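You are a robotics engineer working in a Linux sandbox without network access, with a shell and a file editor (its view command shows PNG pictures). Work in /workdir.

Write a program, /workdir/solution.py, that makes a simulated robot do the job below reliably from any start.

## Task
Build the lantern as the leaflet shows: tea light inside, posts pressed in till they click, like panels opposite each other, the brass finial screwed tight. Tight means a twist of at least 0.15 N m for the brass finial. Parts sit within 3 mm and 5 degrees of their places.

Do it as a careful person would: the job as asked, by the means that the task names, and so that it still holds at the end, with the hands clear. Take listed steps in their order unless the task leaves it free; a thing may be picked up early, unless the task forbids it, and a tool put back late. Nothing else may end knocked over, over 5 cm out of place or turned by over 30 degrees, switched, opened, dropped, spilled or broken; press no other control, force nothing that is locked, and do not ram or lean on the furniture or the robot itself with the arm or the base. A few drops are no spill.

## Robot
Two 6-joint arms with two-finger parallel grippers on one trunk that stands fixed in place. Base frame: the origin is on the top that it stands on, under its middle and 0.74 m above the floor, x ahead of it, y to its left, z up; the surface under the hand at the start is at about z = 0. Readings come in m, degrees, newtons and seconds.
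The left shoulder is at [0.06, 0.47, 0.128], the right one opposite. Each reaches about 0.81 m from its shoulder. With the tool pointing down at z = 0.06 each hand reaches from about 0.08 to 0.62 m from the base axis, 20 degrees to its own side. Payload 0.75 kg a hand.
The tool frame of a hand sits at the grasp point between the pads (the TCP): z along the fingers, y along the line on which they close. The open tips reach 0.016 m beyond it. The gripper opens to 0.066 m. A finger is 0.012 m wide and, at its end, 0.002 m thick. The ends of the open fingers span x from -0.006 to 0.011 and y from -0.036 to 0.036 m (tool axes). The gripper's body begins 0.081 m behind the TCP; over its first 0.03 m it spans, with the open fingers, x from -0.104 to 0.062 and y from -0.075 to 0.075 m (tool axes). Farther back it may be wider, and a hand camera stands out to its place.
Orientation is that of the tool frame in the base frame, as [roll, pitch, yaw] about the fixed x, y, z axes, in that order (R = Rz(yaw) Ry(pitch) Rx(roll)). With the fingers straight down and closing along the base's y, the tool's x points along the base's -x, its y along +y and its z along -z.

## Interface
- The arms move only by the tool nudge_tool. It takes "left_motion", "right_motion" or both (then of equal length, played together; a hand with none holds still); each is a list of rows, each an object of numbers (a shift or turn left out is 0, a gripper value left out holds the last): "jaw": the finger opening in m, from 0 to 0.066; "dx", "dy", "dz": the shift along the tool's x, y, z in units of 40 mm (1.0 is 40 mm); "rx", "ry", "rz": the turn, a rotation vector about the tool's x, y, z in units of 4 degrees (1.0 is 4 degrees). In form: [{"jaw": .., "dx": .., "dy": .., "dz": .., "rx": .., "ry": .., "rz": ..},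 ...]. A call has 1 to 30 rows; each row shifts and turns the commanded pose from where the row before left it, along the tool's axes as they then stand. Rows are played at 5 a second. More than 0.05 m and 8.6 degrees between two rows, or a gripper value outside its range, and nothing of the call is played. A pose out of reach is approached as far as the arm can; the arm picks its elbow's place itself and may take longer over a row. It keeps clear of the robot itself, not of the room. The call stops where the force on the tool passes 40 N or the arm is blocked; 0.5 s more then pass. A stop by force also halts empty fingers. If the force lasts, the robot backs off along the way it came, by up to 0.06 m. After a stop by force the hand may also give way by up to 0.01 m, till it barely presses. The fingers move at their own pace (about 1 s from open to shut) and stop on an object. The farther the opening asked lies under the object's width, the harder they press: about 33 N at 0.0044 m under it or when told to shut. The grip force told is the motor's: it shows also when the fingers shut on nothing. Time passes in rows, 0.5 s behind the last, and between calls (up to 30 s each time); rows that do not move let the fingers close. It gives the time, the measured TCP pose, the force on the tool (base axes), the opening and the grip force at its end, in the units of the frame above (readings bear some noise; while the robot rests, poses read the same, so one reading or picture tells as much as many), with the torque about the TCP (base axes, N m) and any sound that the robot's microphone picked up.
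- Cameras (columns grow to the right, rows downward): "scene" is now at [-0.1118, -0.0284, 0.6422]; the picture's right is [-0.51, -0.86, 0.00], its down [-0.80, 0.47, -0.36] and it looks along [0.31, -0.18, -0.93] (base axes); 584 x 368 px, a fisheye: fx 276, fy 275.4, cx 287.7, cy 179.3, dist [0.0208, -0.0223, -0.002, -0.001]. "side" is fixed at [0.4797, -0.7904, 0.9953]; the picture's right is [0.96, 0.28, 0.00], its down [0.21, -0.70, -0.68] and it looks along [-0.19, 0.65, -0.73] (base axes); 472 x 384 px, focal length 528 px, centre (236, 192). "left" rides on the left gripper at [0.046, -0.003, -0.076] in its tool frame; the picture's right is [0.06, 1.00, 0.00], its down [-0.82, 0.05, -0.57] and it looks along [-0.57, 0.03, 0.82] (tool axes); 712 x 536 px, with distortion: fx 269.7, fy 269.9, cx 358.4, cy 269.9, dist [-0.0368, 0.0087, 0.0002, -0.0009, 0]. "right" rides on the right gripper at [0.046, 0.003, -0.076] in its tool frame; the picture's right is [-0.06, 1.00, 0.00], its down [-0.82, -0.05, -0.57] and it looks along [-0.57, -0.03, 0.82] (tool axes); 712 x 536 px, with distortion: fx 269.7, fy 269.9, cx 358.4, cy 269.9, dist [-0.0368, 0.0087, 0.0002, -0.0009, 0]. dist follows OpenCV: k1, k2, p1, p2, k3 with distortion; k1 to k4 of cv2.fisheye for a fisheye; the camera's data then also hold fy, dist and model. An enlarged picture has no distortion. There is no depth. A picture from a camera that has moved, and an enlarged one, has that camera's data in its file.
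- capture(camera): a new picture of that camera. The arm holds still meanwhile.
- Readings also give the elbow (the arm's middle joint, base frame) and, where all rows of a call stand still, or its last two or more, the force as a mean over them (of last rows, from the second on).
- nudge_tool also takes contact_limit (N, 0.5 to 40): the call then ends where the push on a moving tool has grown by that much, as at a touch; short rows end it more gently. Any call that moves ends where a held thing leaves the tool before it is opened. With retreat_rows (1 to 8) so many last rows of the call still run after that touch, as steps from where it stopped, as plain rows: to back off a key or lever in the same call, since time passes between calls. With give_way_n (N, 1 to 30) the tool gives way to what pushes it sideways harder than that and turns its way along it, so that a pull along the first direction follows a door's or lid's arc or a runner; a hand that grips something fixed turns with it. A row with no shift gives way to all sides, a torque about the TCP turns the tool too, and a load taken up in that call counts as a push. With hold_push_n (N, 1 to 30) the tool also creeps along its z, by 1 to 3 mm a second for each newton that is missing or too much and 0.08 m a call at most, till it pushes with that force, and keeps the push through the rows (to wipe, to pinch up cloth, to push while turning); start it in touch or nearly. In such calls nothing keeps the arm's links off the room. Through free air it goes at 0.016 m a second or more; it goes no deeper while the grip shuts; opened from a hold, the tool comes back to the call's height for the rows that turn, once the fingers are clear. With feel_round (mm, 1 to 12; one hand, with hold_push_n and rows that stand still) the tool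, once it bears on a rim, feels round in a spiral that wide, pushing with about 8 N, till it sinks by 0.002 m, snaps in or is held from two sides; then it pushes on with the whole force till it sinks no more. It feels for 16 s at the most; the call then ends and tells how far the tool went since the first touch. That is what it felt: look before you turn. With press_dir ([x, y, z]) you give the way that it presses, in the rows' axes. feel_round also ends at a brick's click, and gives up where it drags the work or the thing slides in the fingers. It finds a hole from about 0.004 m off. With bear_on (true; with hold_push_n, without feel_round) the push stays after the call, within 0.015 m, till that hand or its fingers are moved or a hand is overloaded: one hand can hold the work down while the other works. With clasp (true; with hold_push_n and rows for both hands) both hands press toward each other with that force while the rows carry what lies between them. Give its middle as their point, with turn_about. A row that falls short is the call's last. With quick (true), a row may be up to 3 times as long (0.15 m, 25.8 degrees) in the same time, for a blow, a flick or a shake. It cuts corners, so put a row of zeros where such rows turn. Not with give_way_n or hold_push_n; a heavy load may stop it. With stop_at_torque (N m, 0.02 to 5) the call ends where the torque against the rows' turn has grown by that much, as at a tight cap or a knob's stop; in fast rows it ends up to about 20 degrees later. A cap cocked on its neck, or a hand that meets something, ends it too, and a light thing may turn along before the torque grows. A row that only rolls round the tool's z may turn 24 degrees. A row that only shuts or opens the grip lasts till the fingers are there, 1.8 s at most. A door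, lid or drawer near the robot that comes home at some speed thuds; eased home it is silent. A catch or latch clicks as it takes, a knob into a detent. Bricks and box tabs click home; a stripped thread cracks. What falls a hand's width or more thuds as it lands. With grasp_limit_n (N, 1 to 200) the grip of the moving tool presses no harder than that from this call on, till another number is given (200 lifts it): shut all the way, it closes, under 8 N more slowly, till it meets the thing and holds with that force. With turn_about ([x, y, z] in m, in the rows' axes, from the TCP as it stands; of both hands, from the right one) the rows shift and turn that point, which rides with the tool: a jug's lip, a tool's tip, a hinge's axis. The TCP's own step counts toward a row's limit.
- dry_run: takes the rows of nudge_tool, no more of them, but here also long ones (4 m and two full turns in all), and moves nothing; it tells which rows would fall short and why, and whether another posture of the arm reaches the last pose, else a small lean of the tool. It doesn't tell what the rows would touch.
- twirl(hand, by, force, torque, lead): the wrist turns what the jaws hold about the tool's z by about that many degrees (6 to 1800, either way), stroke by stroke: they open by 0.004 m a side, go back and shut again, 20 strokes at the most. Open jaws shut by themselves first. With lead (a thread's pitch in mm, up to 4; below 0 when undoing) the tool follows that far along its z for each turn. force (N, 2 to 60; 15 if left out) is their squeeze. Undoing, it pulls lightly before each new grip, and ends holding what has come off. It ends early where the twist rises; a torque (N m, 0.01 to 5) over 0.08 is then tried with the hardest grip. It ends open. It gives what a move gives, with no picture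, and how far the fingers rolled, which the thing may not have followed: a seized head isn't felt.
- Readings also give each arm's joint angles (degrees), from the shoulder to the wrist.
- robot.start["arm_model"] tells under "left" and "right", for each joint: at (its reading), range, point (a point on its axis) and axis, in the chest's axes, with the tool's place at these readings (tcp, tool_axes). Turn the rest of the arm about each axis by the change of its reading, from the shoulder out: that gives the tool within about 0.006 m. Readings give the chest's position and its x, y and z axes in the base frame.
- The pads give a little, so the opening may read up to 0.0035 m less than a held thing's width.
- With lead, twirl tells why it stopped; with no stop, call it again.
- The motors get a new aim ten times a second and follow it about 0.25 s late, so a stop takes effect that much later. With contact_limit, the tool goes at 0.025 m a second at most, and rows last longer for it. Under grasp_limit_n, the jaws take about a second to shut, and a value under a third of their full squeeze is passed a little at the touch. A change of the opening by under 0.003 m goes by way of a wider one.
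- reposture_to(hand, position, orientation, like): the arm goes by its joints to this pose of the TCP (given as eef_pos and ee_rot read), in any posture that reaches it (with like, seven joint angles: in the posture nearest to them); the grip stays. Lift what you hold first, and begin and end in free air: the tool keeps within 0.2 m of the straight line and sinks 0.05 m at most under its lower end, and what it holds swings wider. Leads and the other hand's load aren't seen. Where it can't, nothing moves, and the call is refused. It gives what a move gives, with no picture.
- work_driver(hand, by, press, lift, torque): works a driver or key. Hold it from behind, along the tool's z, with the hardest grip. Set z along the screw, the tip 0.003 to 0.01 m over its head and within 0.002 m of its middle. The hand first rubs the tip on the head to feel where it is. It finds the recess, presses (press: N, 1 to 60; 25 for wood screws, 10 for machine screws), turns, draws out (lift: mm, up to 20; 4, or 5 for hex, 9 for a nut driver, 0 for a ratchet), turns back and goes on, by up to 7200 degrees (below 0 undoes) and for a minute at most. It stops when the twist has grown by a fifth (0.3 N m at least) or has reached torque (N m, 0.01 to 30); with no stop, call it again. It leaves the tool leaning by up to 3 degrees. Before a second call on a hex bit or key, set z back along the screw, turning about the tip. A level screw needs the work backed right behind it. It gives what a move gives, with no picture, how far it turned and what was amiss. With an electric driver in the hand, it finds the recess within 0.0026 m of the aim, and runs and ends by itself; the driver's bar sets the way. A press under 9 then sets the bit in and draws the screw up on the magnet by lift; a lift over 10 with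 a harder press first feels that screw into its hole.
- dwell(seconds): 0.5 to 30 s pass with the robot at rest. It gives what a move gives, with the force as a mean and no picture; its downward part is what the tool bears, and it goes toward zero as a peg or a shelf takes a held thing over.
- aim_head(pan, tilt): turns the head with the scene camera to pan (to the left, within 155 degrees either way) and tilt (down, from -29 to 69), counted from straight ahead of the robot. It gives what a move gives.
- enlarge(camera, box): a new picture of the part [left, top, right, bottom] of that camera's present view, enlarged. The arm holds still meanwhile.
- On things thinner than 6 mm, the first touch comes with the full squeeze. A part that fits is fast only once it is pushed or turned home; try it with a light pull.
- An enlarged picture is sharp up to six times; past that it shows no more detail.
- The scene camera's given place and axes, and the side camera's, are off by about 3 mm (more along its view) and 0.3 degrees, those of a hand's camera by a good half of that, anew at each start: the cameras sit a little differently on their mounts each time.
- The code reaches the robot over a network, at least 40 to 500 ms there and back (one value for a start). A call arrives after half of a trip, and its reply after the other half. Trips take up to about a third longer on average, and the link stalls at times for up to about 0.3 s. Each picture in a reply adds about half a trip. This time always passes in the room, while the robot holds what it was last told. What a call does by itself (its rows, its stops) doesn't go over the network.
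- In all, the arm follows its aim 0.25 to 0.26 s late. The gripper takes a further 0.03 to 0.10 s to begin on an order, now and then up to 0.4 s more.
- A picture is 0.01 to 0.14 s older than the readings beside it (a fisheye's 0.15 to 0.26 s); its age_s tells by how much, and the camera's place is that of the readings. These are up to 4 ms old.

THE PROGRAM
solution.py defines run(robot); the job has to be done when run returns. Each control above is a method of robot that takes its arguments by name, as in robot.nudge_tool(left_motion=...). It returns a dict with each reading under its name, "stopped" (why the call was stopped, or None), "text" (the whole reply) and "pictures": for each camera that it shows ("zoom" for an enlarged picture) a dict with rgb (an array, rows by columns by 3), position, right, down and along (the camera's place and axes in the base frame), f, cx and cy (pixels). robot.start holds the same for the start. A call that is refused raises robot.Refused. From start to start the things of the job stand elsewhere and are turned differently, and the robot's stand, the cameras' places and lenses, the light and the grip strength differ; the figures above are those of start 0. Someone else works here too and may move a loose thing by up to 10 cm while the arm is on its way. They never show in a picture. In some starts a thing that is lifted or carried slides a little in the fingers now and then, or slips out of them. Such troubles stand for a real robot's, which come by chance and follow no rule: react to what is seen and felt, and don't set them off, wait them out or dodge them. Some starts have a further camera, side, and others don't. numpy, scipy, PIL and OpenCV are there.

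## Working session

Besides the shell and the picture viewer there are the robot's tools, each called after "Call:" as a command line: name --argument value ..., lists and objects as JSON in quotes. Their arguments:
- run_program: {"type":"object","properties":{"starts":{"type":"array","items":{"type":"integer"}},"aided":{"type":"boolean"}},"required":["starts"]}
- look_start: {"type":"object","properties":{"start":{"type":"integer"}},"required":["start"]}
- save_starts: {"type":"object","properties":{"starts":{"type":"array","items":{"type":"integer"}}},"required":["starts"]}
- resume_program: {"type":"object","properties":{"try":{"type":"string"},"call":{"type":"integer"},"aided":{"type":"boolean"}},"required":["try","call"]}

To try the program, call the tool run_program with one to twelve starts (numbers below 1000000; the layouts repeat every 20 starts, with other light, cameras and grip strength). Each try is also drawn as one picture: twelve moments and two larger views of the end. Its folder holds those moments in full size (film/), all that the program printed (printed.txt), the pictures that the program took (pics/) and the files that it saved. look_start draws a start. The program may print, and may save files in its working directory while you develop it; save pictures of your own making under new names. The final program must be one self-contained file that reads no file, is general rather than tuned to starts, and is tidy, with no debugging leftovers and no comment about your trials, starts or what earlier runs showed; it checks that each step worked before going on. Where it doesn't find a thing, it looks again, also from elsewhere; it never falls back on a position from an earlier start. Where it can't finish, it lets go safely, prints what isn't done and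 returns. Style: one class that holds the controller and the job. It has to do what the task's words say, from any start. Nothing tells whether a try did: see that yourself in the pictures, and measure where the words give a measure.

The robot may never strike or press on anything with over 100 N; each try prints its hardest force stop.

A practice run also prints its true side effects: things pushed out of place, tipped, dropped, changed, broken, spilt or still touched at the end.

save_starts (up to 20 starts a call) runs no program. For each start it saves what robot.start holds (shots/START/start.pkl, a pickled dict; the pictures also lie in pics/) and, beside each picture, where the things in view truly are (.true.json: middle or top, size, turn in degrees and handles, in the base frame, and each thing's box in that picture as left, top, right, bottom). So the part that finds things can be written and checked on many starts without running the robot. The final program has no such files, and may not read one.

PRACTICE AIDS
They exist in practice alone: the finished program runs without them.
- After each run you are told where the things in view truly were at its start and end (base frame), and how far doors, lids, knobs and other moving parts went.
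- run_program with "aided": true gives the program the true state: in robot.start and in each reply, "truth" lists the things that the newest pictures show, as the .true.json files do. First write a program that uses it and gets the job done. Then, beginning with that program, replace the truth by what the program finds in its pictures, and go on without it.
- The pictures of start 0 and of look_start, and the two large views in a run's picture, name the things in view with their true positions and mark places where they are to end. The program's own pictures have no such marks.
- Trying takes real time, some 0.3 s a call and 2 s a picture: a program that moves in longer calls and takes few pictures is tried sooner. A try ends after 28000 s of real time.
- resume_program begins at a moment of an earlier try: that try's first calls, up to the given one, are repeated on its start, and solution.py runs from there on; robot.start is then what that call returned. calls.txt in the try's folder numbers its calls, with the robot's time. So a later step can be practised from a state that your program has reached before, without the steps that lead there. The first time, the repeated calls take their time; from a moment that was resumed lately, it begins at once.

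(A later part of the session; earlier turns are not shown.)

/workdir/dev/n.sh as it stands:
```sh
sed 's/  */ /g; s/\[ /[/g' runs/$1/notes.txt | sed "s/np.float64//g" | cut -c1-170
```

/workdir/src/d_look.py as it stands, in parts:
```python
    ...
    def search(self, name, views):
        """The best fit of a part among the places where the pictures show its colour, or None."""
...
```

```bash
cd /workdir; python3 - <<'E'
import re,glob
for run in sorted(glob.glob('runs/03[0-3]_start*')):
    plan=None
    for l in open(run+'/notes.txt'):
        l=re.sub(r'\s+',' ',l).replace('[ ','[')
        if 'PLAN' in l: plan=l.split('PLAN')[1]; hold=None
        if plan and 'panel' in plan and 'fit panel' in l and ' d ' in l: hold=l.split(' d ')[1].split(']')[0]
        if '] down' in l and 'panel' in plan:
            p=plan.split('[')[1].split(']')[0].split()
            print(run[5:].replace('start',''),plan.split()[2][0],'x',p[0],'tilt',p[4],plan.split()[-1],'| hold',hold.split()[0][1:],hold.split()[1],hold.split()[2],'|',l.split('down')[1].strip())
E
```

```text
030_200 r x -57.8 tilt 10.2 0.8 | hold 0.1 -0.4 0.1 | [-0.8 0. 1.1 -0.1 -0.2 0.4] [1.4, 3.0, 5.3]
030_200 r x 46.3 tilt 0. 0.3 | hold -1.1 -0.8 -0.3 | [-0.6 0.9 6.5 0.1 -0.3 0. ] [2.1, 1.8, 15.7]
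030_200 r x -5.7 tilt 10. 0.3 | hold 0.1 -0.8 0.4 | [-1. 1.3 3.8 0.5 -0.3 0.2] [1.1, 1.7, 5.1]
030_200 r x 98.5 tilt 0.1 0.3 | hold 0.2 -1.7 0.3 | [-0.2 -0.1 0.3 0.1 0. 0.5] [1.4, 1.7, 5.9]
030_208 l x -58.1 tilt 29.8 1.4 | hold -3.4 -0.1 0. | [-0.9 -1.2 0.5 0.1 0.1 -0.4] [-1.0, -0.5, 5.6]
030_208 r x 45.9 tilt 10. 0.7 | hold 0.2 0.2 -0.1 | [2.2 0.3 6.3 0.9 -0.1 -0.3] [0.0, 1.9, 4.8]
030_208 r x -5.9 tilt 30.1 1.4 | hold 0.8 -1.5 0.3 | [1.2 0.1 4.2 0.4 -0.2 0.1] [0.1, 1.8, 4.2]
030_208 r x 98.2 tilt 20. 0.8 | hold 0.4 0.4 1. | [0.4 -0.7 1.7 0.3 0.1 -0.2] [-0.8, 1.7, 4.5]
032_300 r x -57.8 tilt 10.1 0.8 | hold -2.5 0.7 -0.7 | [-2. 0.3 2.3 0.5 -0.1 0.2] [1.5, 3.0, 3.4]
032_300 r x 46.3 tilt 0. 0.3 | hold 0. 0.1 -0.9 | [-1.1 -0.6 1.8 0.4 -0.2 0.1] [1.6, 0.9, 3.9]
032_300 r x -5.7 tilt 10. 0.3 | hold -0.7 0.1 -0.4 | [-1.2 0.3 0.8 0.3 -0.2 0.5] [-1.9, -3.5, 0.9]
032_300 r x 98.4 tilt 0.1 0.3 | hold -0.4 0.2 -0.1 | [0.2 0.6 2.7 0.3 -0.3 0.5] [1.4, 0.8, 4.3]
032_302 l x -58. tilt 19.8 0.9 | hold -1.8 0.3 1.4 | [-0.7 -0.7 2. -0.3 0.3 0.4] [-3.1, -0.5, 8.5]
032_302 l x 45.9 tilt 30. 1.8 | hold -3.1 -0.2 1.6 | [-1.5 -2.1 2. -0. 0. 0.3] [-2.8, 0.3, 6.3]
032_302 l x -6. tilt 29.8 1.3 | hold -0.5 -0.1 0.5 | [2.2 -0.2 4.1 -0.4 -0.5 0.4] [2.8, -1.7, 10.0]
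032_302 r x 98.2 tilt 30.1 2.0 | hold 1.1 -7.4 13.3 | [0. 4.8 14.1 1.7 -0.5 -0. ] [1.3, 4.5, 6.1]
032_303 r x -57.9 tilt 10.2 0.6 | hold -1.2 -0. 0.2 | [-0.9 -0.5 5.3 0.5 -0.3 0.1] [0.5, 2.2, 3.7]
032_303 r x 46.3 tilt -0. 0.3 | hold 0.4 -0.5 -0.3 | [0.1 0.6 4.4 0.4 -0.3 0. ] [0.8, 0.6, 4.3]
032_303 r x -5.8 tilt 10. 0.3 | hold -0.6 0.2 0.2 | [-0.6 0.5 3.5 0.5 -0.2 -0. ] [0.8, 1.4, 3.6]
032_303 r x 98.3 tilt 0.1 0.3 | hold -0.6 1.3 0. | [-0.6 0.2 4.3 0.6 -0.1 0.3] [-0.2, 0.9, 3.9]
032_306 l x -58.3 tilt 39.8 2.6 | hold -2. 0.4 -0. | [-1.4 -1.2 0.7 0.3 -0.2 -0.2] [-1.0, -1.0, 5.1]
032_306 r x 46.2 tilt 0. 0.3 | hold -1.8 0.6 -0.7 | [-1.5 1. 4.2 0.6 -0.1 -0.1] [1.9, 3.2, 3.7]
032_306 r x -5.8 tilt 10. 0.7 | hold -0.3 0.5 0.2 | [-1.1 0.1 3.3 0.5 -0.4 -0.2] [1.6, 3.3, 3.8]
032_306 r x 98.3 tilt 10.1 0.3 | hold -0.5 0.3 -0.2 | [-0.2 0.8 3.2 0.3 -0.3 -0.1] [0.9, 2.1, 3.8]
032_307 l x -58.2 tilt 39.8 3.1 | hold -3.6 0.2 -0.7 | [-1.5 -0.1 1.2 -0.2 0.3 0.5] [-2.0, -1.4, 3.9]
032_307 r x 46. tilt 10. 0.4 | hold -0.6 0.4 -0.7 | [1. 0.3 4.3 0.5 -0.1 -0. ] [-1.2, 0.7, 3.3]
032_307 r x -6. tilt 20.1 1.5 | hold -0.1 -0.5 0.7 | [0.4 0.3 6.4 0.8 -0.2 0. ] [-0.3, 1.3, 4.6]
032_307 r x 98.2 tilt 10.1 0.4 | hold 0. -0.1 0.9 | [0.1 0. 1.6 0.5 -0.1 0. ] [0.0, 0.3, 3.2]
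032_307 l x -47.5 tilt 10.6 0.3 | hold -0.3 0.4 0.1 | [0.5 1. 4.5 -0.6 -0.1 0.3] [0.0, -1.4, 4.0]
032_310 l x -58.3 tilt 39.8 2.7 | hold 1.2 -0. -0.2 | [-1.4 -1.9 1.4 -0. 0.1 -0.3] [-1.4, -0.9, 5.6]
032_310 r x 46.2 tilt 0.1 0.3 | hold -2.3 0.5 -1.9 | [1.4 0.3 2.8 0.4 -0. -0.3] [0.8, 0.1, 4.7]
032_310 r x -5.8 tilt 10. 0.6 | hold -0.6 0.5 0.1 | [0.5 0.2 5.1 0.6 -0.1 -0.2] [4.6, 8.3, 6.7]
032_310 r x 98.2 tilt 10.2 0.4 | hold -0.9 -0.4 0.4 | [0.9 0.9 3.8 0.4 0.1 -0.1] [-0.2, 0.8, 3.9]
032_312 l x -58.3 tilt 19.8 1.4 | hold -1.1 0.4 -1.1 | [-0.8 -0.4 2.3 0.1 0.1 -0.2] [1.4, -2.2, 8.4]
032_312 r x 46.1 tilt 10. 0.6 | hold -1.1 -0.1 0.4 | [-0.7 0.5 5.1 0.6 -0.1 -0.3] [1.4, 2.6, 4.0]
032_312 r x -6. tilt 20.1 1.1 | hold -0.3 -0.7 -0.2 | [-0.5 1.1 4.5 0.4 -0.1 0.1] [0.7, 1.8, 4.6]
032_312 r x 98.5 tilt 10.1 0.7 | hold -0.4 0.8 0.3 | [-0.8 1.1 3.3 0.4 -0. -0.2] [-0.4, -1.9, 2.3]
032_315 l x -58.3 tilt 39.8 3.3 | hold -1.9 -0.5 -0.5 | [-2.4 -1.2 2.2 -0.5 0.1 0.2] [-3.2, -1.8, 7.1]
032_315 r x 46. tilt 0. 0.4 | hold -2.6 0.8 -1.2 | [1. -0.2 4.2 0.6 -0.1 -0.3] [-0.4, 1.9, 3.4]
032_315 r x -5.9 tilt 20. 1.1 | hold -0.6 -0.4 0.3 | [0.5 -0.6 6.5 0.8 -0.4 -0.3] [-0.3, 0.6, 4.2]
032_315 r x 98.2 tilt 10.1 0.3 | hold -0.7 -0.4 -0. | [0.2 0.3 2.5 0.4 0. 0.2] [0.3, 1.4, 3.9]
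033_400 r x -57.8 tilt 10.2 0.8 | hold -1.6 -0.3 0.2 | [-0.6 1. 5. 0.5 -0.1 0.1] [1.3, 3.0, 4.4]
033_400 r x 46.2 tilt -0. 0.3 | hold 1.1 -0.4 -0.2 | [-0.5 0.5 -0.4 0.3 -0.2 -0. ] [2.1, 1.7, 6.7]
033_400 r x -5.7 tilt 10. 0.3 | hold 0.8 -0. 0.3 | [-0.5 1.5 3.6 0.3 -0.2 0.4] [0.8, 0.2, 5.3]
033_400 r x 98.4 tilt 0.1 0.3 | hold 0.2 0.3 -0.7 | [-0.9 1.2 0.4 -0.2 0.1 0.3] [1.1, 1.3, 6.3]
033_402 l x -58. tilt 19.7 0.9 | hold -0.8 -0.1 0.7 | [0.4 -1.2 0.5 -0.4 0. 0.3] [-1.0, -0.6, 8.1]
033_402 l x 45.8 tilt 30. 1.9 | hold -2.1 -0. 0.4 | [-0.5 -1. 2. -0.3 0.2 0.5] [-1.2, -1.1, 4.8]
033_402 l x -6.1 tilt 29.9 1.3 | hold -0.2 -0.6 0.9 | [1. 0.5 1.7 -0. -0. 0.3] [0.1, -1.1, 5.4]
033_402 r x 97.9 tilt 30. 1.9 | hold -0.1 -1.2 0.7 | [0.9 0.2 9.8 0.9 -0.2 -0.4] [0.0, 2.3, 4.7]
033_403 r x -57.8 tilt 10.2 0.6 | hold 0.3 -0.1 -0.7 | [-0.9 -0.6 4.4 0.7 -0.1 0. ] [0.9, 2.0, 4.4]
033_403 r x 46.2 tilt -0. 0.3 | hold -0.2 -0.3 0. | [0.1 0.3 -0.3 0.2 -0.1 -0.1] [3.1, 3.1, 8.7]
033_403 r x -5.7 tilt 10. 0.3 | hold 0.1 -0.1 1.3 | [-0.8 1.4 5. 0.5 -0.2 0.1] [0.5, 1.3, 5.0]
033_403 r x 98.3 tilt 0.1 0.3 | hold 0.5 0.3 -0.1 | [0.3 1.4 -0.5 -0.1 -0.4 0.2] [0.7, 1.1, 8.4]
033_406 l x -58.3 tilt 39.8 2.6 | hold -1.4 0.5 -0.4 | [-2.2 0.7 1.4 -0.1 0.2 -0.4] [1.0, -1.7, 3.4]
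033_406 r x 46.1 tilt -0. 0.3 | hold -1.6 0.8 -0.5 | [-1.2 -0.7 2.4 0.2 -0.3 -0.1] [1.5, 1.6, 4.3]
033_406 r x -5.8 tilt 10. 0.7 | hold -0.3 -0.7 0.1 | [-0.5 -0.3 4.1 0.7 -0.4 -0.3] [2.0, 2.3, 3.7]
033_406 r x 98.3 tilt 10.1 0.3 | hold -1. -0.5 0.7 | [0.5 1.3 4.9 0.4 -0.2 -0. ] [-0.2, 0.9, 4.2]
033_407 l x -58.2 tilt 39.8 3.1 | hold -4.3 0.8 0.4 | [-1.7 -0.4 1.1 -0.3 0. 0. ] [-2.8, -1.5, 6.2]
033_407 r x 46. tilt 10. 0.4 | hold -0.6 0.6 -0.2 | [0.4 -0.7 1.1 0.5 -0. -0.2] [-0.5, -0.1, 4.3]
033_407 r x -5.9 tilt 20. 1.5 | hold 0.9 -0.3 0.9 | [1.4 -0.6 8.2 0.5 -0.3 -0.2] [0.6, 1.1, 4.6]
033_407 r x 98.3 tilt 10.1 0.4 | hold 0.5 0.1 0.3 | [0.5 -0.6 5.4 0.6 -0. -0.4] [-1.0, 0.7, 3.6]
033_409 l x -58.3 tilt 29.8 1.4 | hold -0.6 -0.6 0.6 | [0.3 -1.3 2. 0.1 -0. 0.1] [1.3, -0.5, 4.3]
033_409 r x 46.3 tilt 10.1 1.0 | hold 1. 0.5 -0.3 | [1.5 -0.4 2.4 0.7 -0.3 -0.1] [1.4, 3.5, 3.6]
033_409 r x -6. tilt 30.1 1.5 | hold 0.2 0.2 -0.3 | [1. 0.6 3.9 0.3 0.3 -0.1] [-0.5, 1.3, 4.9]
033_409 r x 98.2 tilt 20.2 0.9 | hold -0. -0.3 0.3 | [1.1 1.3 6.1 0.7 0.1 -0.5] [-0.2, 0.8, 5.3]
033_410 l x -58.2 tilt 39.8 2.7 | hold 4.3 -0.1 -2. | [0.1 -4.1 10. -0.9 -0.6 -0.3] [-3.5, -1.9, 12.6]
033_410 r x 46.1 tilt 0. 0.3 | hold -3.7 0.9 -1.6 | [-0.3 1. 5.8 0.5 0.1 -0.4] [-0.3, 2.7, 8.0]
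033_410 r x -5.7 tilt 10. 0.6 | hold 0. 0.9 -0.2 | [0.8 -0.3 5.7 1. -0.3 -0.3] [1.7, 3.3, 3.8]
033_410 r x 98.3 tilt 10.2 0.4 | hold -0.2 0. 0.3 | [1. 0.7 4.6 0.4 0.2 -0.1] [-0.3, 1.0, 5.1]
033_411 l x -58.2 tilt 39.8 3.1 | hold -4.4 0. 0.9 | [-9.5 -4.5 6.7 -0.5 -0.1 -1.1] [-4.9, -0.3, 10.6]
033_411 r x 46.3 tilt 0.1 0.4 | hold -0.9 1. -0.8 | [-0.8 -0.4 6.2 0.4 -0.4 0. ] [1.0, 2.0, 2.5]
033_411 r x -5.9 tilt 20. 1.0 | hold -0.1 0.8 -1. | [-0.8 3.4 14. 1.3 -0.7 0.1] [4.0, 4.0, 4.6]
033_412 l x -58.4 tilt 19.8 1.3 | hold -1.8 0. 0.5 | [-0.4 -0.1 0.7 -0. -0. -0.4] [0.2, -1.6, 3.7]
033_412 r x 46.2 tilt 10. 0.6 | hold -0.6 0.2 0.1 | [-0.2 0.6 4.8 0.4 -0.2 0.1] [0.6, -0.6, 3.1]
033_412 r x -6. tilt 20.1 1.1 | hold 0.7 0.3 0.3 | [0.7 1.4 6.8 0.4 -0.5 0. ] [0.7, 2.0, 4.5]
033_412 r x 98.4 tilt 10.1 0.7 | hold 0.2 -0.6 -0.6 | [-0.7 1.4 4.6 0.5 -0. -0.1] [0.4, 1.8, 4.9]
033_415 l x -58.2 tilt 39.8 3.4 | hold -3.1 -0.1 -1.2 | [-0.8 -0.1 0.2 -0.3 0.2 0.5] [-0.7, -1.7, 4.6]
033_415 r x 46.2 tilt 0. 0.4 | hold -0.9 0.5 0.3 | [1. 0.3 6.2 0.7 0.3 -0.1] [-0.1, 1.0, 3.8]
033_415 r x -5.8 tilt 20. 1.1 | hold 0.2 -0.4 0.3 | [0.2 -1.2 5.6 0.7 -0.1 -0. ] [0.5, 2.9, 3.6]
033_415 r x 98.3 tilt 10.2 0.4 | hold 0. 0.2 0. | [0.7 -0.9 3.1 0.4 0.2 -0.1] [0.2, 2.9, 4.2]
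033_416 l x -58.1 tilt 19.8 1.4 | hold -0.7 0.1 2.2 | [-0.9 -1.3 1.8 0. 0. -0.1] [0.4, -1.1, 8.8]
033_416 r x 46.3 tilt 10. 0.6 | hold -2.2 1. -0.3 | [-0.3 1.1 4.1 0.5 -0.1 0. ] [0.7, 2.1, 4.0]
033_416 r x -5.9 tilt 20.1 1.1 | hold 0. 0.7 0. | [0.9 1.4 7.5 0.5 -0.2 -0.2] [0.1, 1.1, 4.8]
033_416 r x 98.4 tilt 20.1 0.8 | hold -0.2 0.3 0.5 | [0.6 0.6 2.6 0.3 0.2 -0.3] [-0.9, 2.9, 4.1]
033_418 r x -57.9 tilt 0.2 0.4 | hold -3.8 0.3 -0.3 | [-2.1 0.2 0.8 -0. 0.3 -0.3] [1.5, 5.3, 8.4]
033_418 r x 46.4 tilt 0. 0.3 | hold -1.3 0.1 -0.3 | [-0.2 -1.2 3. 0.2 -0.1 -0.3] [-0.4, 2.6, 4.0]
033_418 r x -6. tilt 10.1 0.3 | hold -0.2 1. 0.3 | [-1. -0.9 1.4 0.4 -0.1 -0.1] [0.1, 1.4, 3.7]
033_418 r x 98.5 tilt 0.2 0.3 | hold 0.2 0.7 -0.6 | [-0.1 0.9 4.1 0.5 -0.1 0.2] [-0.1, 2.1, 3.0]
```

View /workdir/runs/033_start411/pics/312_zoom.png

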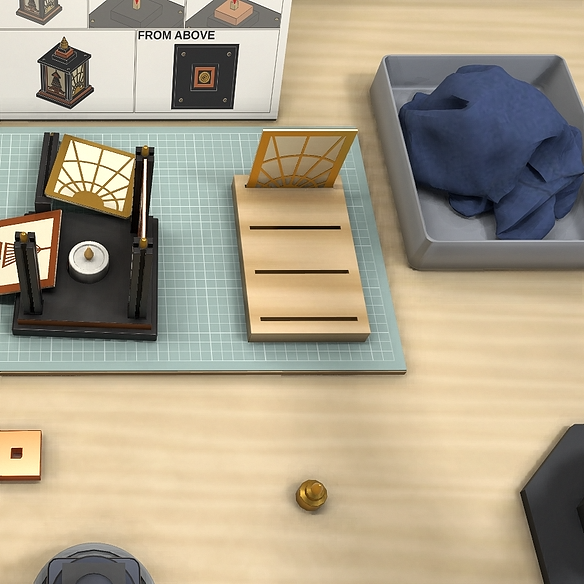

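```bash
cd /workdir; python3 - <<'E'
import re,glob
for run in sorted(glob.glob('runs/03[23]_start*')):
    out=[];last=None;lr=None
    for l in open(run+'/notes.txt'):
        l=re.sub(r'\s+',' ',l).replace('[ ','[')
        m=re.search(r'fit (base|roof) \[(.*?)\]',l)
        if m and '**' not in l:
            v=[float(a) for a in m[2].split()]
            if m[1]=='base' or (v[2]>130 and v[2]<139): last=(v[0],v[1],v[5]%90-(90 if v[5]%90>45 else 0))
        if ('checkpoint' in l or 'END' in l) and last:
            k=l.split()[-1] if 'check' in l else 'E'
            if k in('12','8','7','6','5','4','1','0','E'): out.append(f"{k}:{last[0]:.0f},{last[1]:.0f},{last[2]:.0f}")
    print(run[5:].replace('start',''),' '.join(out))
E
```

```text
032_300 12:-1,2,0 8:-1,3,0 7:-1,3,0 6:-1,3,0 5:-1,3,0 4:-1,3,0 1:-2,4,0 0:-1,2,-0 E:-1,2,-0
032_302 12:0,0,-0 8:-0,0,0 7:-0,0,0 6:0,0,-0 5:1,0,-0 4:0,0,-0 E:0,0,-0
032_303 12:0,0,-0 8:0,1,-0 7:0,1,-0 6:0,1,0 5:0,1,0 4:0,1,-0 1:-0,2,-0 0:-0,1,-1 E:-1,-0,-0
032_306 12:-0,0,0 8:0,0,-0 7:-0,0,-0 6:-0,0,-0 5:0,0,-0 4:-0,0,-0 1:-1,-1,-0 0:0,-1,-2 E:2,0,-2
032_307 12:0,0,-0 8:1,-0,-0 7:0,0,-0 6:1,0,-0 5:1,-0,-0 4:-1,2,-2 1:-2,0,-1 E:-3,2,-6
032_310 12:-0,0,0 8:0,-0,-0 7:0,-0,-0 6:0,-0,-0 5:1,-0,-0 4:1,-0,-0 1:0,0,-0 0:0,-1,-1 E:1,-1,-0
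032_312 12:0,0,0 8:-0,-0,-0 7:-0,0,-0 6:0,0,-0 5:0,0,-0 4:-0,0,-0 1:-0,0,-0 0:0,0,-1 E:0,1,-1
032_315 12:-1,1,0 8:-1,0,0 7:-1,0,0 6:-1,0,0 5:-0,1,0 4:-1,0,0 1:-2,1,-0 0:-0,2,-0 E:1,1,0
033_400 12:-0,0,0 8:0,0,-0 7:0,0,0 6:0,1,0 5:0,0,0 4:0,0,-0 1:-0,0,0 0:-0,-0,-1 E:0,1,-0 E:1,1,-0
033_402 12:0,0,0 8:-0,0,0 7:-0,0,0 6:0,0,0 5:0,1,0 4:0,0,0 1:-1,-0,0 0:-0,0,-1 E:-0,-0,-1 E:-0,-0,-1
033_403 12:0,0,0 8:-0,1,0 7:-0,1,-0 6:-0,1,0 5:0,1,-0 4:0,1,-0 1:0,1,-0 0:0,0,-1 E:-0,0,-1 E:-0,0,-1
033_406 12:-0,1,0 8:-0,1,-0 7:-1,1,-0 6:-0,1,-0 5:-0,0,-1 4:-0,-0,-1 1:-0,-0,-1 0:-0,-4,-3 E:-0,-4,-3 E:-0,-4,-3
033_407 12:0,1,-0 8:0,1,-0 7:-0,1,-0 6:0,1,-0 5:0,1,-0 4:0,1,-0 1:-1,1,-0 0:-0,2,-1 E:-0,2,-1 E:0,2,-1
033_409 12:-0,-0,0 8:-1,1,-1 7:-2,1,-1 6:-1,1,-1 5:-1,1,-1 4:-1,1,-1 1:-2,1,-1 0:-1,1,-2 E:-2,1,-2 E:-1,0,-2
033_410 12:0,0,0 8:0,0,0 7:0,0,-0 6:0,0,0 5:0,0,0 4:0,-0,-0 1:-1,0,-0 0:1,-2,-1 E:1,-1,-1 E:1,-1,-1
033_411 12:-1,-0,-0 8:-1,1,-1 7:2,1,-3 6:2,0,-3 E:2,1,-3
033_412 12:0,0,0 8:0,-0,-0 7:0,-0,-0 6:0,-0,-0 5:0,-0,-0 4:0,-0,-0 1:-0,0,-0 0:0,-0,-1 E:-0,-0,-1 E:-0,-1,-1
033_415 12:1,-1,0 8:0,-0,-1 7:0,-0,-1 6:0,-0,-1 5:1,-0,-1 4:1,-1,-1 1:-0,-1,-1 0:1,-1,-1 E:1,-1,-1 E:1,-0,-1
033_416 12:-0,1,0 8:-1,2,-1 7:-1,1,-1 6:-1,2,-1 5:-0,2,-0 4:-0,2,-1 1:-1,2,-1 E:-1,2,-1
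033_418 12:-1,2,0 8:-0,2,0 7:-0,2,0 6:-0,2,0 5:-0,1,-0 4:-0,1,-0 1:-0,1,-0 0:-1,1,-2 E:-0,1,-1 E:-1,1,-1
```

View /workdir/runs/033_start406/film.png

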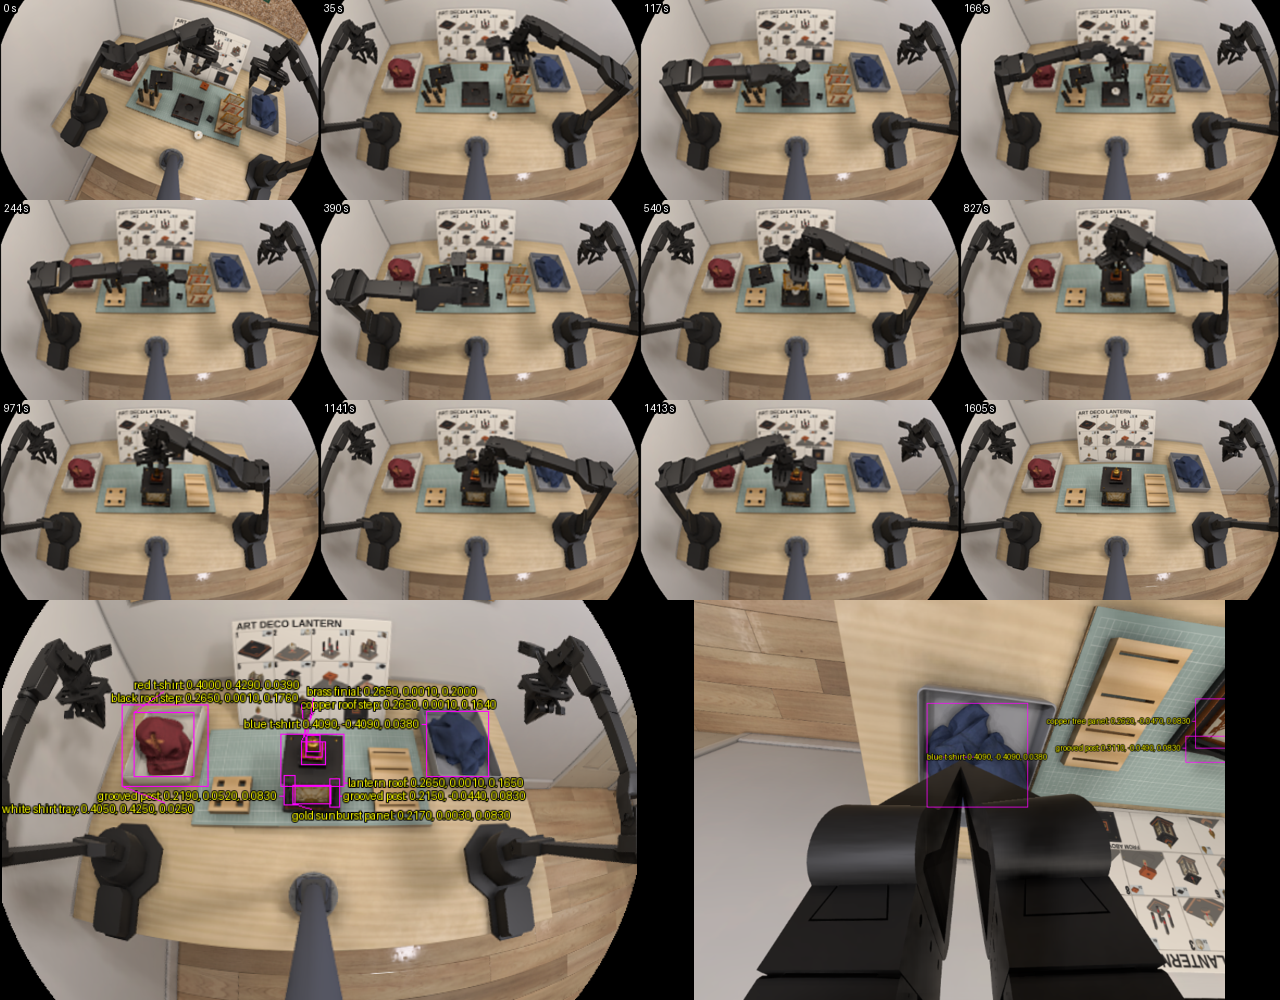

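```bash
cd /workdir; sh dev/n.sh 033_start406 | sed -n '/PLAN finial/,/checkpoint 0/p' | grep -v "near" | cut -c1-150 | head -90; ls runs/033_start406/film
```

```text
[355 746s] PLAN finial right [180. -248.7 28.2 180. -0.1 -103.6] 1.0
[357 754s] fit finial [179.9 -249.7 9.2 -0.1 -0.1 2.8] d [0.2 -0. 0. -0. -0.1 1.4] 0.27 0.83 168 
[360 759s] gripped [0.1 0.8 -0.4 0. -0.2 0.2] 0.0233
[364 767s] fit finial [0.1 3.6 206.9 -0.1 0.6 -61.4] d [-1.3 -0.2 0.2 -0.3 1.3 -0. ] 0.29 0.94 269 
[364 767s] fit finial [0. 3.6 207. -0.2 0.6 -61.4] d [-1.4 -0.2 0.2 -0.3 1.4 -0.1] 0.29 0.94 269 
[364 767s] fit finial [0. 3.6 207. -0.2 0.5 -61.4] d [-1.4 -0.2 0.3 -0.3 1.3 -0.1] 0.29 0.94 269 
[364 767s] fit roof [-0.6 -0.3 137.1 0.2 -0.1 -1.3] d [-0.3 -0. 0.1 0. -0. -0. ] 0.4 1.0 524 
[369 779s] TRY finial 0.011 [-0.2 -0.6 11.5 -0.1 0.1 -0.1] [-0.2 1.1 8.8 0.2 -0.1 -0.2] [8.1, 19.3, 7.0] IN
[374 785s] fit roof [-0.2 -0. 136.9 0.2 -0.2 -1.1] d [0.5 0.3 -0.2 0. -0. 0.1] 0.38 1.0 273 
[377 791s] ready [1.1 -0.9 -0.8 -0.3 -0.1 0. ]
[378 792s] grip [0.8 -0.3 -0.5 -0.1 -0. 0.1] 0.0216
[380 798s] HEARD pop
[380 798s] turn 100 [0.5 -1.6 23.5] 0.0216 [-0.4, -2.2, 1.5] [0.13, -0.02, 0.17] 
[382 803s] turn 200 [-0.7 -2.4 23.2] 0.0216 [-3.6, -9.3, 0.3] [0.22, 0.04, 0.12] 
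[384 808s] turn 300 [-0.6 -2.9 23. ] 0.0216 [-2.1, -6.2, 0.4] [0.23, 0.03, 0.19] 
[389 816s] fit roof [-0.5 -1.5 136.8 0.2 -0.2 -1.1] d [-0.4 -1.5 -0.1 0. -0. -0. ] 0.42 1.0 258 
[394 825s] ready [1.8 0.3 -0.4 0.1 0. -0.1]
[395 826s] grip [1.7 0. -0.4 0.1 0.1 -0.1] 0.0228
[397 831s] turn 400 [1.4 -0.8 23.1] 0.0228 [6.2, 15.4, 12.8] [-0.16, -0.03, 0.13] 
[399 836s] turn 500 [0.1 -0.4 22.9] 0.0229 [3.0, 6.8, 9.2] [-0.31, 0.16, 0.19] 
[401 843s] turn 600 [-0.5 0.9 22.8] 0.0216 [4.8, 11.8, 11.4] [-0.17, 0.04, 0.13] 
[406 850s] fit roof [-1.1 -1.8 136.7 0.2 -0.2 -1. ] d [-0.6 -0.3 -0.1 0. -0. 0.1] 0.4 1.0 264 
[411 860s] ready [-1. -1.5 -1.2 -0.3 0.3 0.2]
[412 861s] grip [-0.6 -0.6 0.1 0. 0.2 0.2] 0.023
[414 866s] turn 700 [-0.3 -1. 23.5] 0.023 [0.5, -1.7, 0.3] [-0.04, -0.18, 0.1] 
[416 872s] turn 800 [-0.2 -1.7 23.2] 0.023 [0.7, 2.6, 1.6] [-0.05, -0.13, 0.12] 
[418 878s] turn 900 [0.7 -2.3 22.6] 0.023 [2.4, 2.4, 2.5] [0.08, -0.16, 0.15] 
[423 885s] fit roof [-0.8 -1.6 136.5 0.2 -0.2 -1.1] d [0.3 0.1 -0.2 -0. -0. -0.1] 0.42 1.0 251 
[427 892s] ready [-0.6 -0.4 0.9 -0.3 0.1 0. ]
[428 894s] grip [-0.1 0.4 1.2 -0.1 -0. 0. ] 0.0213
[430 898s] turn 1000 [0. 0.5 24.3] 0.0213 [6.1, 15.6, 11.0] [-0.29, -0.07, 0.15] 
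[432 904s] turn 1100 [0.3 -0.3 24. ] 0.0213 [-3.2, -8.8, 0.1] [0.13, -0.2, 0.17] 
[434 909s] turn 1200 [0.8 -0.6 23.6] 0.0213 [-0.1, -3.2, 0.6] [0.24, 0.0, 0.17] 
[439 916s] fit roof [-0.7 -1.7 136.4 0.2 -0.2 -1.1] d [0.1 -0.1 -0.1 -0. -0. -0. ] 0.42 1.0 251 
[442 922s] ready [-0.4 -0. 0.2 0. 0.3 0.1]
[443 923s] grip [0.4 -0. 0.5 -0. 0. 0.1] 0.0229
[445 927s] turn 1300 [0.4 -0.1 23.5] 0.0229 [2.0, 3.2, 3.1] [0.04, 0.07, 0.19] 
[447 933s] turn 1400 [0.7 -0.4 23. ] 0.0229 [3.9, 9.2, 6.7] [-0.18, -0.04, 0.13] 
[449 939s] turn 1500 [0.8 -0.6 22.6] 0.0228 [-2.2, -4.8, 0.0] [0.11, -0.02, 0.15] 
[454 946s] fit roof [-0.8 -1.2 136.4 0.2 -0.2 -1.5] d [-0.1 0.5 -0. -0. -0. -0.3] 0.42 1.0 252 
[459 956s] ready [-1. -1.6 -3.5 -0.6 0.2 0.1]
[460 957s] grip [-1.2 -0.7 -3.5 -0.4 0.2 0.1] 0.0227
[462 964s] turn 1600 [-2.3 -1.2 19.8] 0.0215 [-4.7, -14.0, 0.4] [0.24, -0.3, 0.21] 
[464 971s] turn 1700 [2.1 -3.2 20. ] 0.0215 [0.6, -0.5, 0.0] [0.21, -0.14, 0.23] 
[466 978s] turn 1800 [1.9 -3.8 18.9] 0.0215 [4.8, 10.8, 8.9] [0.06, 0.1, 0.22] 
[467 979s] HEARD snap
[468 980s] HEARD pop
[471 985s] fit roof [0.4 -2.9 136.3 0.2 -0.2 -2.9] d [1.2 -1.7 -0. -0. -0. -1.4] 0.43 1.0 249 
[476 994s] ready [-0.1 0.2 2.2 0. -0.2 -0. ]
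[477 996s] grip [-0.3 -0.1 2.2 -0. -0.1 -0. ] 0.0231
[479 1001s] turn 1900 [-1. -0.6 23.9] 0.0228 [3.7, 6.1, 6.3] [-0.01, -0.04, 0.14] 
[481 1006s] turn 2000 [-0.9 -1.9 23.5] 0.0228 [-2.9, -9.1, 0.5] [0.14, -0.11, 0.15] 
[483 1012s] turn 2100 [-0.2 -1.8 22.9] 0.0227 [5.2, 12.0, 10.4] [-0.16, -0.04, 0.13] 
[488 1019s] fit roof [-0.5 -3.9 136.3 0.2 -0.2 -2.6] d [-0.9 -1. -0. -0. -0. 0.2] 0.42 1.0 247 
[492 1026s] ready [-1.1 0.7 -0.5 0.2 -0. 0.1]
[493 1028s] grip [-0.5 0.4 -0.4 0.1 -0.2 0. ] 0.0226
[495 1030s] turn 2110 [-1. -0.7 21.8] 0.0226 [-4.5, -10.7, -0.3] [-0.05, 0.03, 0.18] 
[496 1031s] turn 2114 [-0.7 -0.1 21.6] 0.0226 [0.5, 0.2, 1.8] [-0.11, 0.09, 0.15] 
[497 1032s] turn 2124 [-0.6 0.7 21.4] 0.0227 [2.4, 3.6, 3.3] [0.15, 0.0, 0.15] 
[498 1033s] turn 2134 [-1.3 -0.2 21.6] 0.0227 [-4.2, -9.1, -0.2] [0.1, -0.1, 0.21] 
[499 1034s] turn 2138 [-0.9 0.6 21.4] 0.0224 [2.3, 4.8, 4.3] [-0.11, 0.06, 0.16] 
[500 1035s] turn 2148 [-1.3 0.3 21.4] 0.0224 [-2.0, -8.1, 0.6] [0.06, -0.04, 0.16] 
[501 1037s] turn 2158 [-0.8 0.4 21.2] 0.0215 [5.3, 14.1, 8.7] [-0.2, 0.2, 0.19] 
[502 1038s] turn 2162 [-0.9 -0.5 21.1] 0.0215 [1.8, 5.1, 4.8] [-0.09, 0.08, 0.16] 
[504 1040s] turn 2172 [-1. -0.3 21. ] 0.0215 [5.2, 11.9, 7.2] [-0.3, -0.12, 0.14] 
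[505 1041s] turn 2182 [-1. 0. 21.1] 0.0215 [5.2, 11.4, 6.9] [-0.18, -0.14, 0.2] 
[506 1042s] turn 2186 [-0.3 -0.2 21.2] 0.0215 [6.5, 15.7, 9.6] [-0.03, 0.09, 0.23] 
[507 1043s] turn 2190 [-0.6 -0.5 21.3] 0.0215 [-1.7, -4.4, -0.1] [0.2, -0.26, 0.3] 
[508 1044s] turn 2194 [-0.8 -0.4 21.3] 0.0215 [-1.1, -4.0, -0.3] [0.15, -0.24, 0.31] 
[509 1044s] turn 2198 [-0.5 -0.4 21.2] 0.0215 [2.1, 2.6, 3.6] [-0.05, -0.17, 0.33] 
[510 1045s] turn 2202 [-0.1 -0.6 21.3] 0.0215 [-2.8, -8.5, -0.3] [0.08, -0.2, 0.43] 
[510 1045s] TIGHTEN 0.15 [0. 0.03 0. 0. 0.06 0.01 0.01 0.04 0.01 -0.01 0.05 0.08 0.15 0.16 0.18 0.28] 0.23 
[515 1050s] fit roof [-0.2 -3.9 136.2 0.2 -0.2 -3.3] d [0.3 0.1 -0.1 -0. 0. -0.6] 0.42 1.0 632 
[515 1050s] fit finial [-0.3 -4. 183.2 0. 0.2 -4.3] d [0.1 -0. 0.9 -0.1 0.4 -1.1] 0.28 0.93 330 
[515 1050s] fit finial [-0.3 -4. 183.5 0.1 0. -4.2] d [0. -0. -3.7 -0. 0.2 -1. ] 0.28 0.93 331 
[515 1050s] fit finial [0.5 -4.6 193.1 1.2 0.1 -3.4] d [0.8 -0.6 -0.1 1.1 0.2 -0.1] 0.16 0.87 316 **
[515 1050s] SEATED finial [0.1 -0. 0.9 -0.1 0.4 -1.1] True
[515 1050s] checkpoint 0
00_0s.png
01_35s.png
02_117s.png
03_166s.png
04_244s.png
05_390s.png
06_540s.png
07_827s.png
08_971s.png
09_1141s.png
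10_1413s.png
11_1605s.png
```

```bash
cd /workdir; grep -l "MISHAP" runs/0[23]*/notes.txt | wc -l; grep -h "MISHAP\|STOP" runs/03*/notes.txt | sed 's/^\[[^]]*\] //' | cut -c1-100 | sort | uniq -c | sort -rn | head -20; sh dev/n.sh 033_start416 | grep -n "finial\|PLAN\|MISHAP" | cut -c1-150 | awk 'NR<16 || /PLAN|SEARCH|MISH/'; cat runs/033_start416/printed.txt; sh dev/n.sh 033_start416 | tail -5
```

```text
14
     49 MISHAP the left arm was stopped: stopped in row 2 (left hand): the force on the tool passed its limi
     41 STOP nudge_tool stopped in row 2 (left hand): the force on the tool passed its limit at 40 N (the re
     18 MISHAP the copper step has moved
     14 MISHAP the left arm was stopped: stopped in row 3 (left hand): the force on the tool passed its limi
     11 MISHAP the right arm was stopped: stopped in row 2 (right hand): the force on the tool passed its li
     10 MISHAP the finial has moved
      9 STOP nudge_tool stopped in row 3 (left hand): the force on the tool passed its limit at 42 N (the re
      8 STOP nudge_tool stopped in row 2 (right hand): the force on the tool passed its limit at 40 N (the r
      6 STOP nudge_tool stopped in row 2 (left hand): the force on the tool passed its limit at 41 N (the re
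      5 STOP nudge_tool stopped in row 6 (right hand): the force on the tool passed its limit at 40 N (the r
      5 MISHAP the right arm was stopped: stopped in row 6 (right hand): the force on the tool passed its li
      5 MISHAP the finial is not where it was
      3 STOP nudge_tool stopped in row 3 (left hand): the force on the tool passed its limit at 44 N (the re
      3 STOP nudge_tool stopped in row 2 (right hand): the force on the tool passed its limit at 41 N (the r
      2 STOP nudge_tool stopped in row 3 (right hand): the torque grew by the amount asked; the commanded po
      2 STOP nudge_tool stopped in row 3 (left hand): the torque grew by the amount asked; the commanded pos
      2 MISHAP the tea light has moved
      2 MISHAP the tea light doesn't go in
      1 STOP nudge_tool stopped in row 9 (left hand): the torque grew by the amount asked; the commanded pos
      1 STOP nudge_tool stopped in row 8 (right hand): the torque grew by the amount asked; the commanded po
15:[22 53s] SEARCH finial 8 [-124.6 -38.1 16.7 179.2 62.9 -16.1] 0.39 0.95 511 True
16:[24 83s] SEARCH finial 9 [-124.6 -37.8 16.7 -179.5 63.2 -12.8] 0.37 0.96 614 True
21:[25 83s] fit finial [-124.7 -37.9 16.6 -179.5 63.2 -12.8] d [-0.1 -0.1 -0. 0. -0. 0. ] 0.32 0.93 114 
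22:[25 83s] PLAN tea light left [3.7 282.5 41.1 179.4 14.9 60.6] 0.6
45:[50 138s] fit finial [-124.7 -37.9 16.7 -179.5 63.2 -12.8] d [-0.1 -0. -0. 0. -0. 0. ] 0.34 0.94 114 
46:[50 138s] PLAN post 1 left [5.1 229.8 92.8 179.9 30. 89.7] 1.4
78:[82 200s] fit finial [-124.7 -37.9 16.7 -179.5 63.2 -12.8] d [-0.1 -0. -0. 0. 0. -0. ] 0.35 0.94 114 
79:[82 200s] PLAN post 3 left [-50.2 226.3 73.9 179.9 8. 90.1] 0.5
104:[104 243s] fit finial [-124.6 -37.9 16.7 -179.5 63.2 -12.8] d [-0. -0.1 -0. 0. 0. -0. ] 0.32 0.94 114 
105:[104 243s] PLAN post 4 left [-52.3 170.9 74.8 179.9 20. -179.9] 0.4
128:[126 284s] fit finial [-124.7 -37.9 16.7 -179.5 63.2 -12.8] d [-0.1 -0. -0. 0. 0. 0. ] 0.34 0.94 114 
129:[126 284s] PLAN post 2 left [5.1 173. 74.7 179.9 20. 90.1] 0.3
155:[149 323s] fit finial [-124.7 -37.9 16.7 -179.5 63.2 -12.8] d [-0.1 -0. -0. 0. -0. -0. ] 0.35 0.94 114 
156:[149 323s] PLAN panel 1 left [-58.1 -203.1 96.8 179.1 19.8 89.8] 1.4
186:[177 384s] fit finial [-124.7 -37.9 16.7 -179.5 63.2 -12.8] d [-0.1 -0. -0. 0. -0. -0. ] 0.33 0.93 114 
187:[177 384s] PLAN panel 3 right [46.3 -205.9 84.1 -179.5 10. -89.9] 0.6
213:[202 439s] PLAN panel 2 right [-5.9 -207.5 96.8 -179.1 20.1 -89.5] 1.1
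236:[224 486s] PLAN panel 4 right [98.4 -207.6 96.7 -179.6 20.1 -89.4] 0.8
260:[247 534s] PLAN roof left [121. 223. 37.9 -179.9 14.9 -177. ] 0.1
279:[266 576s] PLAN copper step right [-43.6 -109.7 29.8 179.6 30. -97.6] 1.9
300:[289 625s] PLAN black step left [177.6 103.2 29.6 -179.7 15.1 158.4] 0.5
Stopped: the finial can't be gripped. Not done: finial.
real 1286
[312 670s] fit black step [0. 1.2 181.5 0.4 0.3 -0.8] d [1.3 -1.1 -0.2 0.4 0.3 -0. ] 0.21 0.78 282 **
[312 670s] SEATED black step [0.4 0.3 1.1 0.3 0. -0.1] True
[312 670s] checkpoint 1
[313 670s] fit finial [-124.6 -37.9 16.7 -179.5 63.2 -12.8] d [-0.1 -0. -0. 0. 0. 0. ] 0.33 0.94 114 
[314 680s] END 0 1 {'shifts': 1} 
```

```bash
cd /workdir; cat dev/mock.py | head -120; ls dev
```

```text
"""Kinematic smoke test: python3 dev/mock.py START [fault] (uses solution.py with perfect senses)"""
import sys,os,pickle,json,glob
exec(open('/workdir/solution.py').read())
s=int(sys.argv[1]); FAULT=float(sys.argv[2]) if len(sys.argv)>2 else 0; d=pickle.load(open(f'/workdir/shots/{s}/start.pkl','rb'))
TH=[t for f in glob.glob(f'/workdir/shots/{s}/pics/*.true.json') for t in json.load(open(f))['things']]
B,TRUE=true_parts(TH)
if lean_of(TRUE['finial'])>45: TRUE['finial']=resting(SHAPES['finial'],carry(TRUE['finial'],UP*0.018)+[0.0099,0,0],{7:184,16:171}[s],116)
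for i,n in enumerate(('tree panel 1','sunburst panel 1','tree panel 2','sunburst panel 2')): TRUE[f'panel {i+1}']=TRUE.pop(n)
os.makedirs(f'/tmp/mock/{s}',exist_ok=True); os.chdir(f'/tmp/mock/{s}'); open('notes.txt','w')
FRICTION*=0; rng=np.random.default_rng(int(sys.argv[3]) if len(sys.argv)>3 else 0)
class Rob:
    start=d
    class Refused(Exception): pass
    def __init__(s): s.r={k:v for k,v in d.items() if k!='pictures'}; s.T={}; s.held={}; s.spin=0
    def reply(s,stopped=None,**k): s.r['clock']+=1; return dict(s.r,stopped=stopped,text='',pictures={},**k)
    def nudge_tool(s,**kw):
        stopped=None; heard=''
        for h in HANDS:
            T=s.T.get(h,X.read_pose(h)); rows=kw.get(h+'_motion',[]); assert len(rows)<=30
            for row in rows:
                v=np.array([row.get(k,0) for k in('dx','dy','dz','rx','ry','rz')]); assert np.linalg.norm(v[:3])*0.04<0.05 and (np.linalg.norm(v[3:])*4<8.6 or (abs(v[5])*4<24 and not v[:5].any()))
                T=T@pose(v[:3]*0.04,v[3:]*4)
                if 'jaw' in row:
                    assert 0<=row['jaw']<=0.066; s.r[h+'_width']=row['jaw']
                    if h in s.held and row['jaw']>0:
                        n,_=s.held.pop(h); p=TRUE[n]
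                        if n=='finial' and s.spin: TRUE[n]=X.seat()
                        elif 5<lean_of(p)<45: TRUE[n]=resting(SHAPES[n],p[:3,3],yaw_of(p),0)
                    if row['jaw']==0 and len(rows)==1:
                        n=min([n for n in TRUE if n in X.parts and X.parts[n].seat is None] or [None],key=lambda n:n and np.linalg.norm((TRUE[n]-X.stand@T)[:2,3]))
                        if n: s.r[h+'_width']=X.parts[n].shape.width; s.held[h]=(n,inverse(X.stand@T)@TRUE[n])
                if h in s.held:
                    n,H=s.held[h]; TRUE[n]=X.stand@T@H
                if h in s.held and s.held[h][0]=='finial' and list(row)==['rz']:
                    s.spin+=v[5]*4; s.r[h+'_wrist_torque']=[0,0,0.14+np.clip((s.spin-2200)*0.0095,0,0.25)+rng.normal()*0.025]
            if h in s.held and len(rows)>8 and not s.spin and rng.random()<FAULT and 'panel' not in s.held[h][0]:
                n,_=s.held.pop(h); s.r[h+'_width']=0; stopped='slipped'; f=X.parts[n].shape
                TRUE[n]=resting(f,X.free_spots(n,X.fixtures()+X.part_solids([n]))[rng.integers(3)],rng.random()*360,f.lies[0] if f.lies else 0)
            s.T[h]=T; s.r[h+'_eef_pos']=T[:3,3].tolist(); s.r[h+'_ee_rot']=Rotation.from_matrix(T[:3,:3]).as_euler('xyz',degrees=True).tolist()
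        return s.reply(stopped)
    def capture(s,**kw): return s.reply()
class M(Dev):
    def find_board(x): x.stand=pose(-B)
    def look(x,camera,target,span):
        if camera!='scene': x.arms[camera].sightings.append(0)
        return SimpleNamespace(camera=camera,located=True)
    def measure(x,name,guess,spread,views):
        c=x.parts[name].shape.middle; ok=np.linalg.norm(carry(guess,c)-carry(TRUE[name],c))<0.012
        g=guess.copy()
        if ok and name!='base': g[:3,3]=TRUE[name][:3,3]
        return SimpleNamespace(pose=g,match=0.4*ok,points=300,share=0.9*ok,there=ok)
    def search(x,name,views): return SimpleNamespace(pose=TRUE[name].copy(),match=0.4,points=300,share=0.9,there=True)
    def sort_panels(x,views): x.parts['panel 2'].kind=x.parts['panel 4'].kind='sunburst panel'
    def check(x,tag): pass
    def press_corner(x,*a): Dev.press_corner(x,*a); x.clicks=min(4,x.clicks+1)
    def bear_down(x,h,forces=(0,),drive=0,point=PAD): Dev.bear_down(x,h,[0]*len(forces),drive,point)
X=M(Rob()); main(X); print(s,'calls',Dev.count,'left',len(X.steps),'real',round(time.time()-Dev.t0),dict(X.setbacks))
build.sh
devtail.py
dv.py
e1.py
e10.py
e11.py
e12.py
e13.py
e14.py
e15.py
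e16.py
e17.py
e18.py
e2.py
e3.py
e4.py
e5.py
e6.py
e7.py
e8.py
e9.py
f1.py
geo.py
k1.py
k10.py
k11.py
k12.py
k13.py
k14.py
k15.py
k16.py
k17.py
k18.py
k19.py
k2.py
k20.py
k3.py
k4.py
k5.py
k6.py
k7.py
k8.py
k9.py
kin.py
lay.py
lg.py
loc.py
m1.py
m2.py
m3.py
m4.py
m5.py
m6.py
m7.py
main.py
meas.py
mock.py
n.sh
ov.py
p1.py
p1s.sh
pre.py
r1.py
src_bak_0245
src_bak_0430
t1.py
t2.py
t3.py
t4.py
taps.py
truth.py
tw.py
tw2.py
xi.py
xlib.py
xs.py
```

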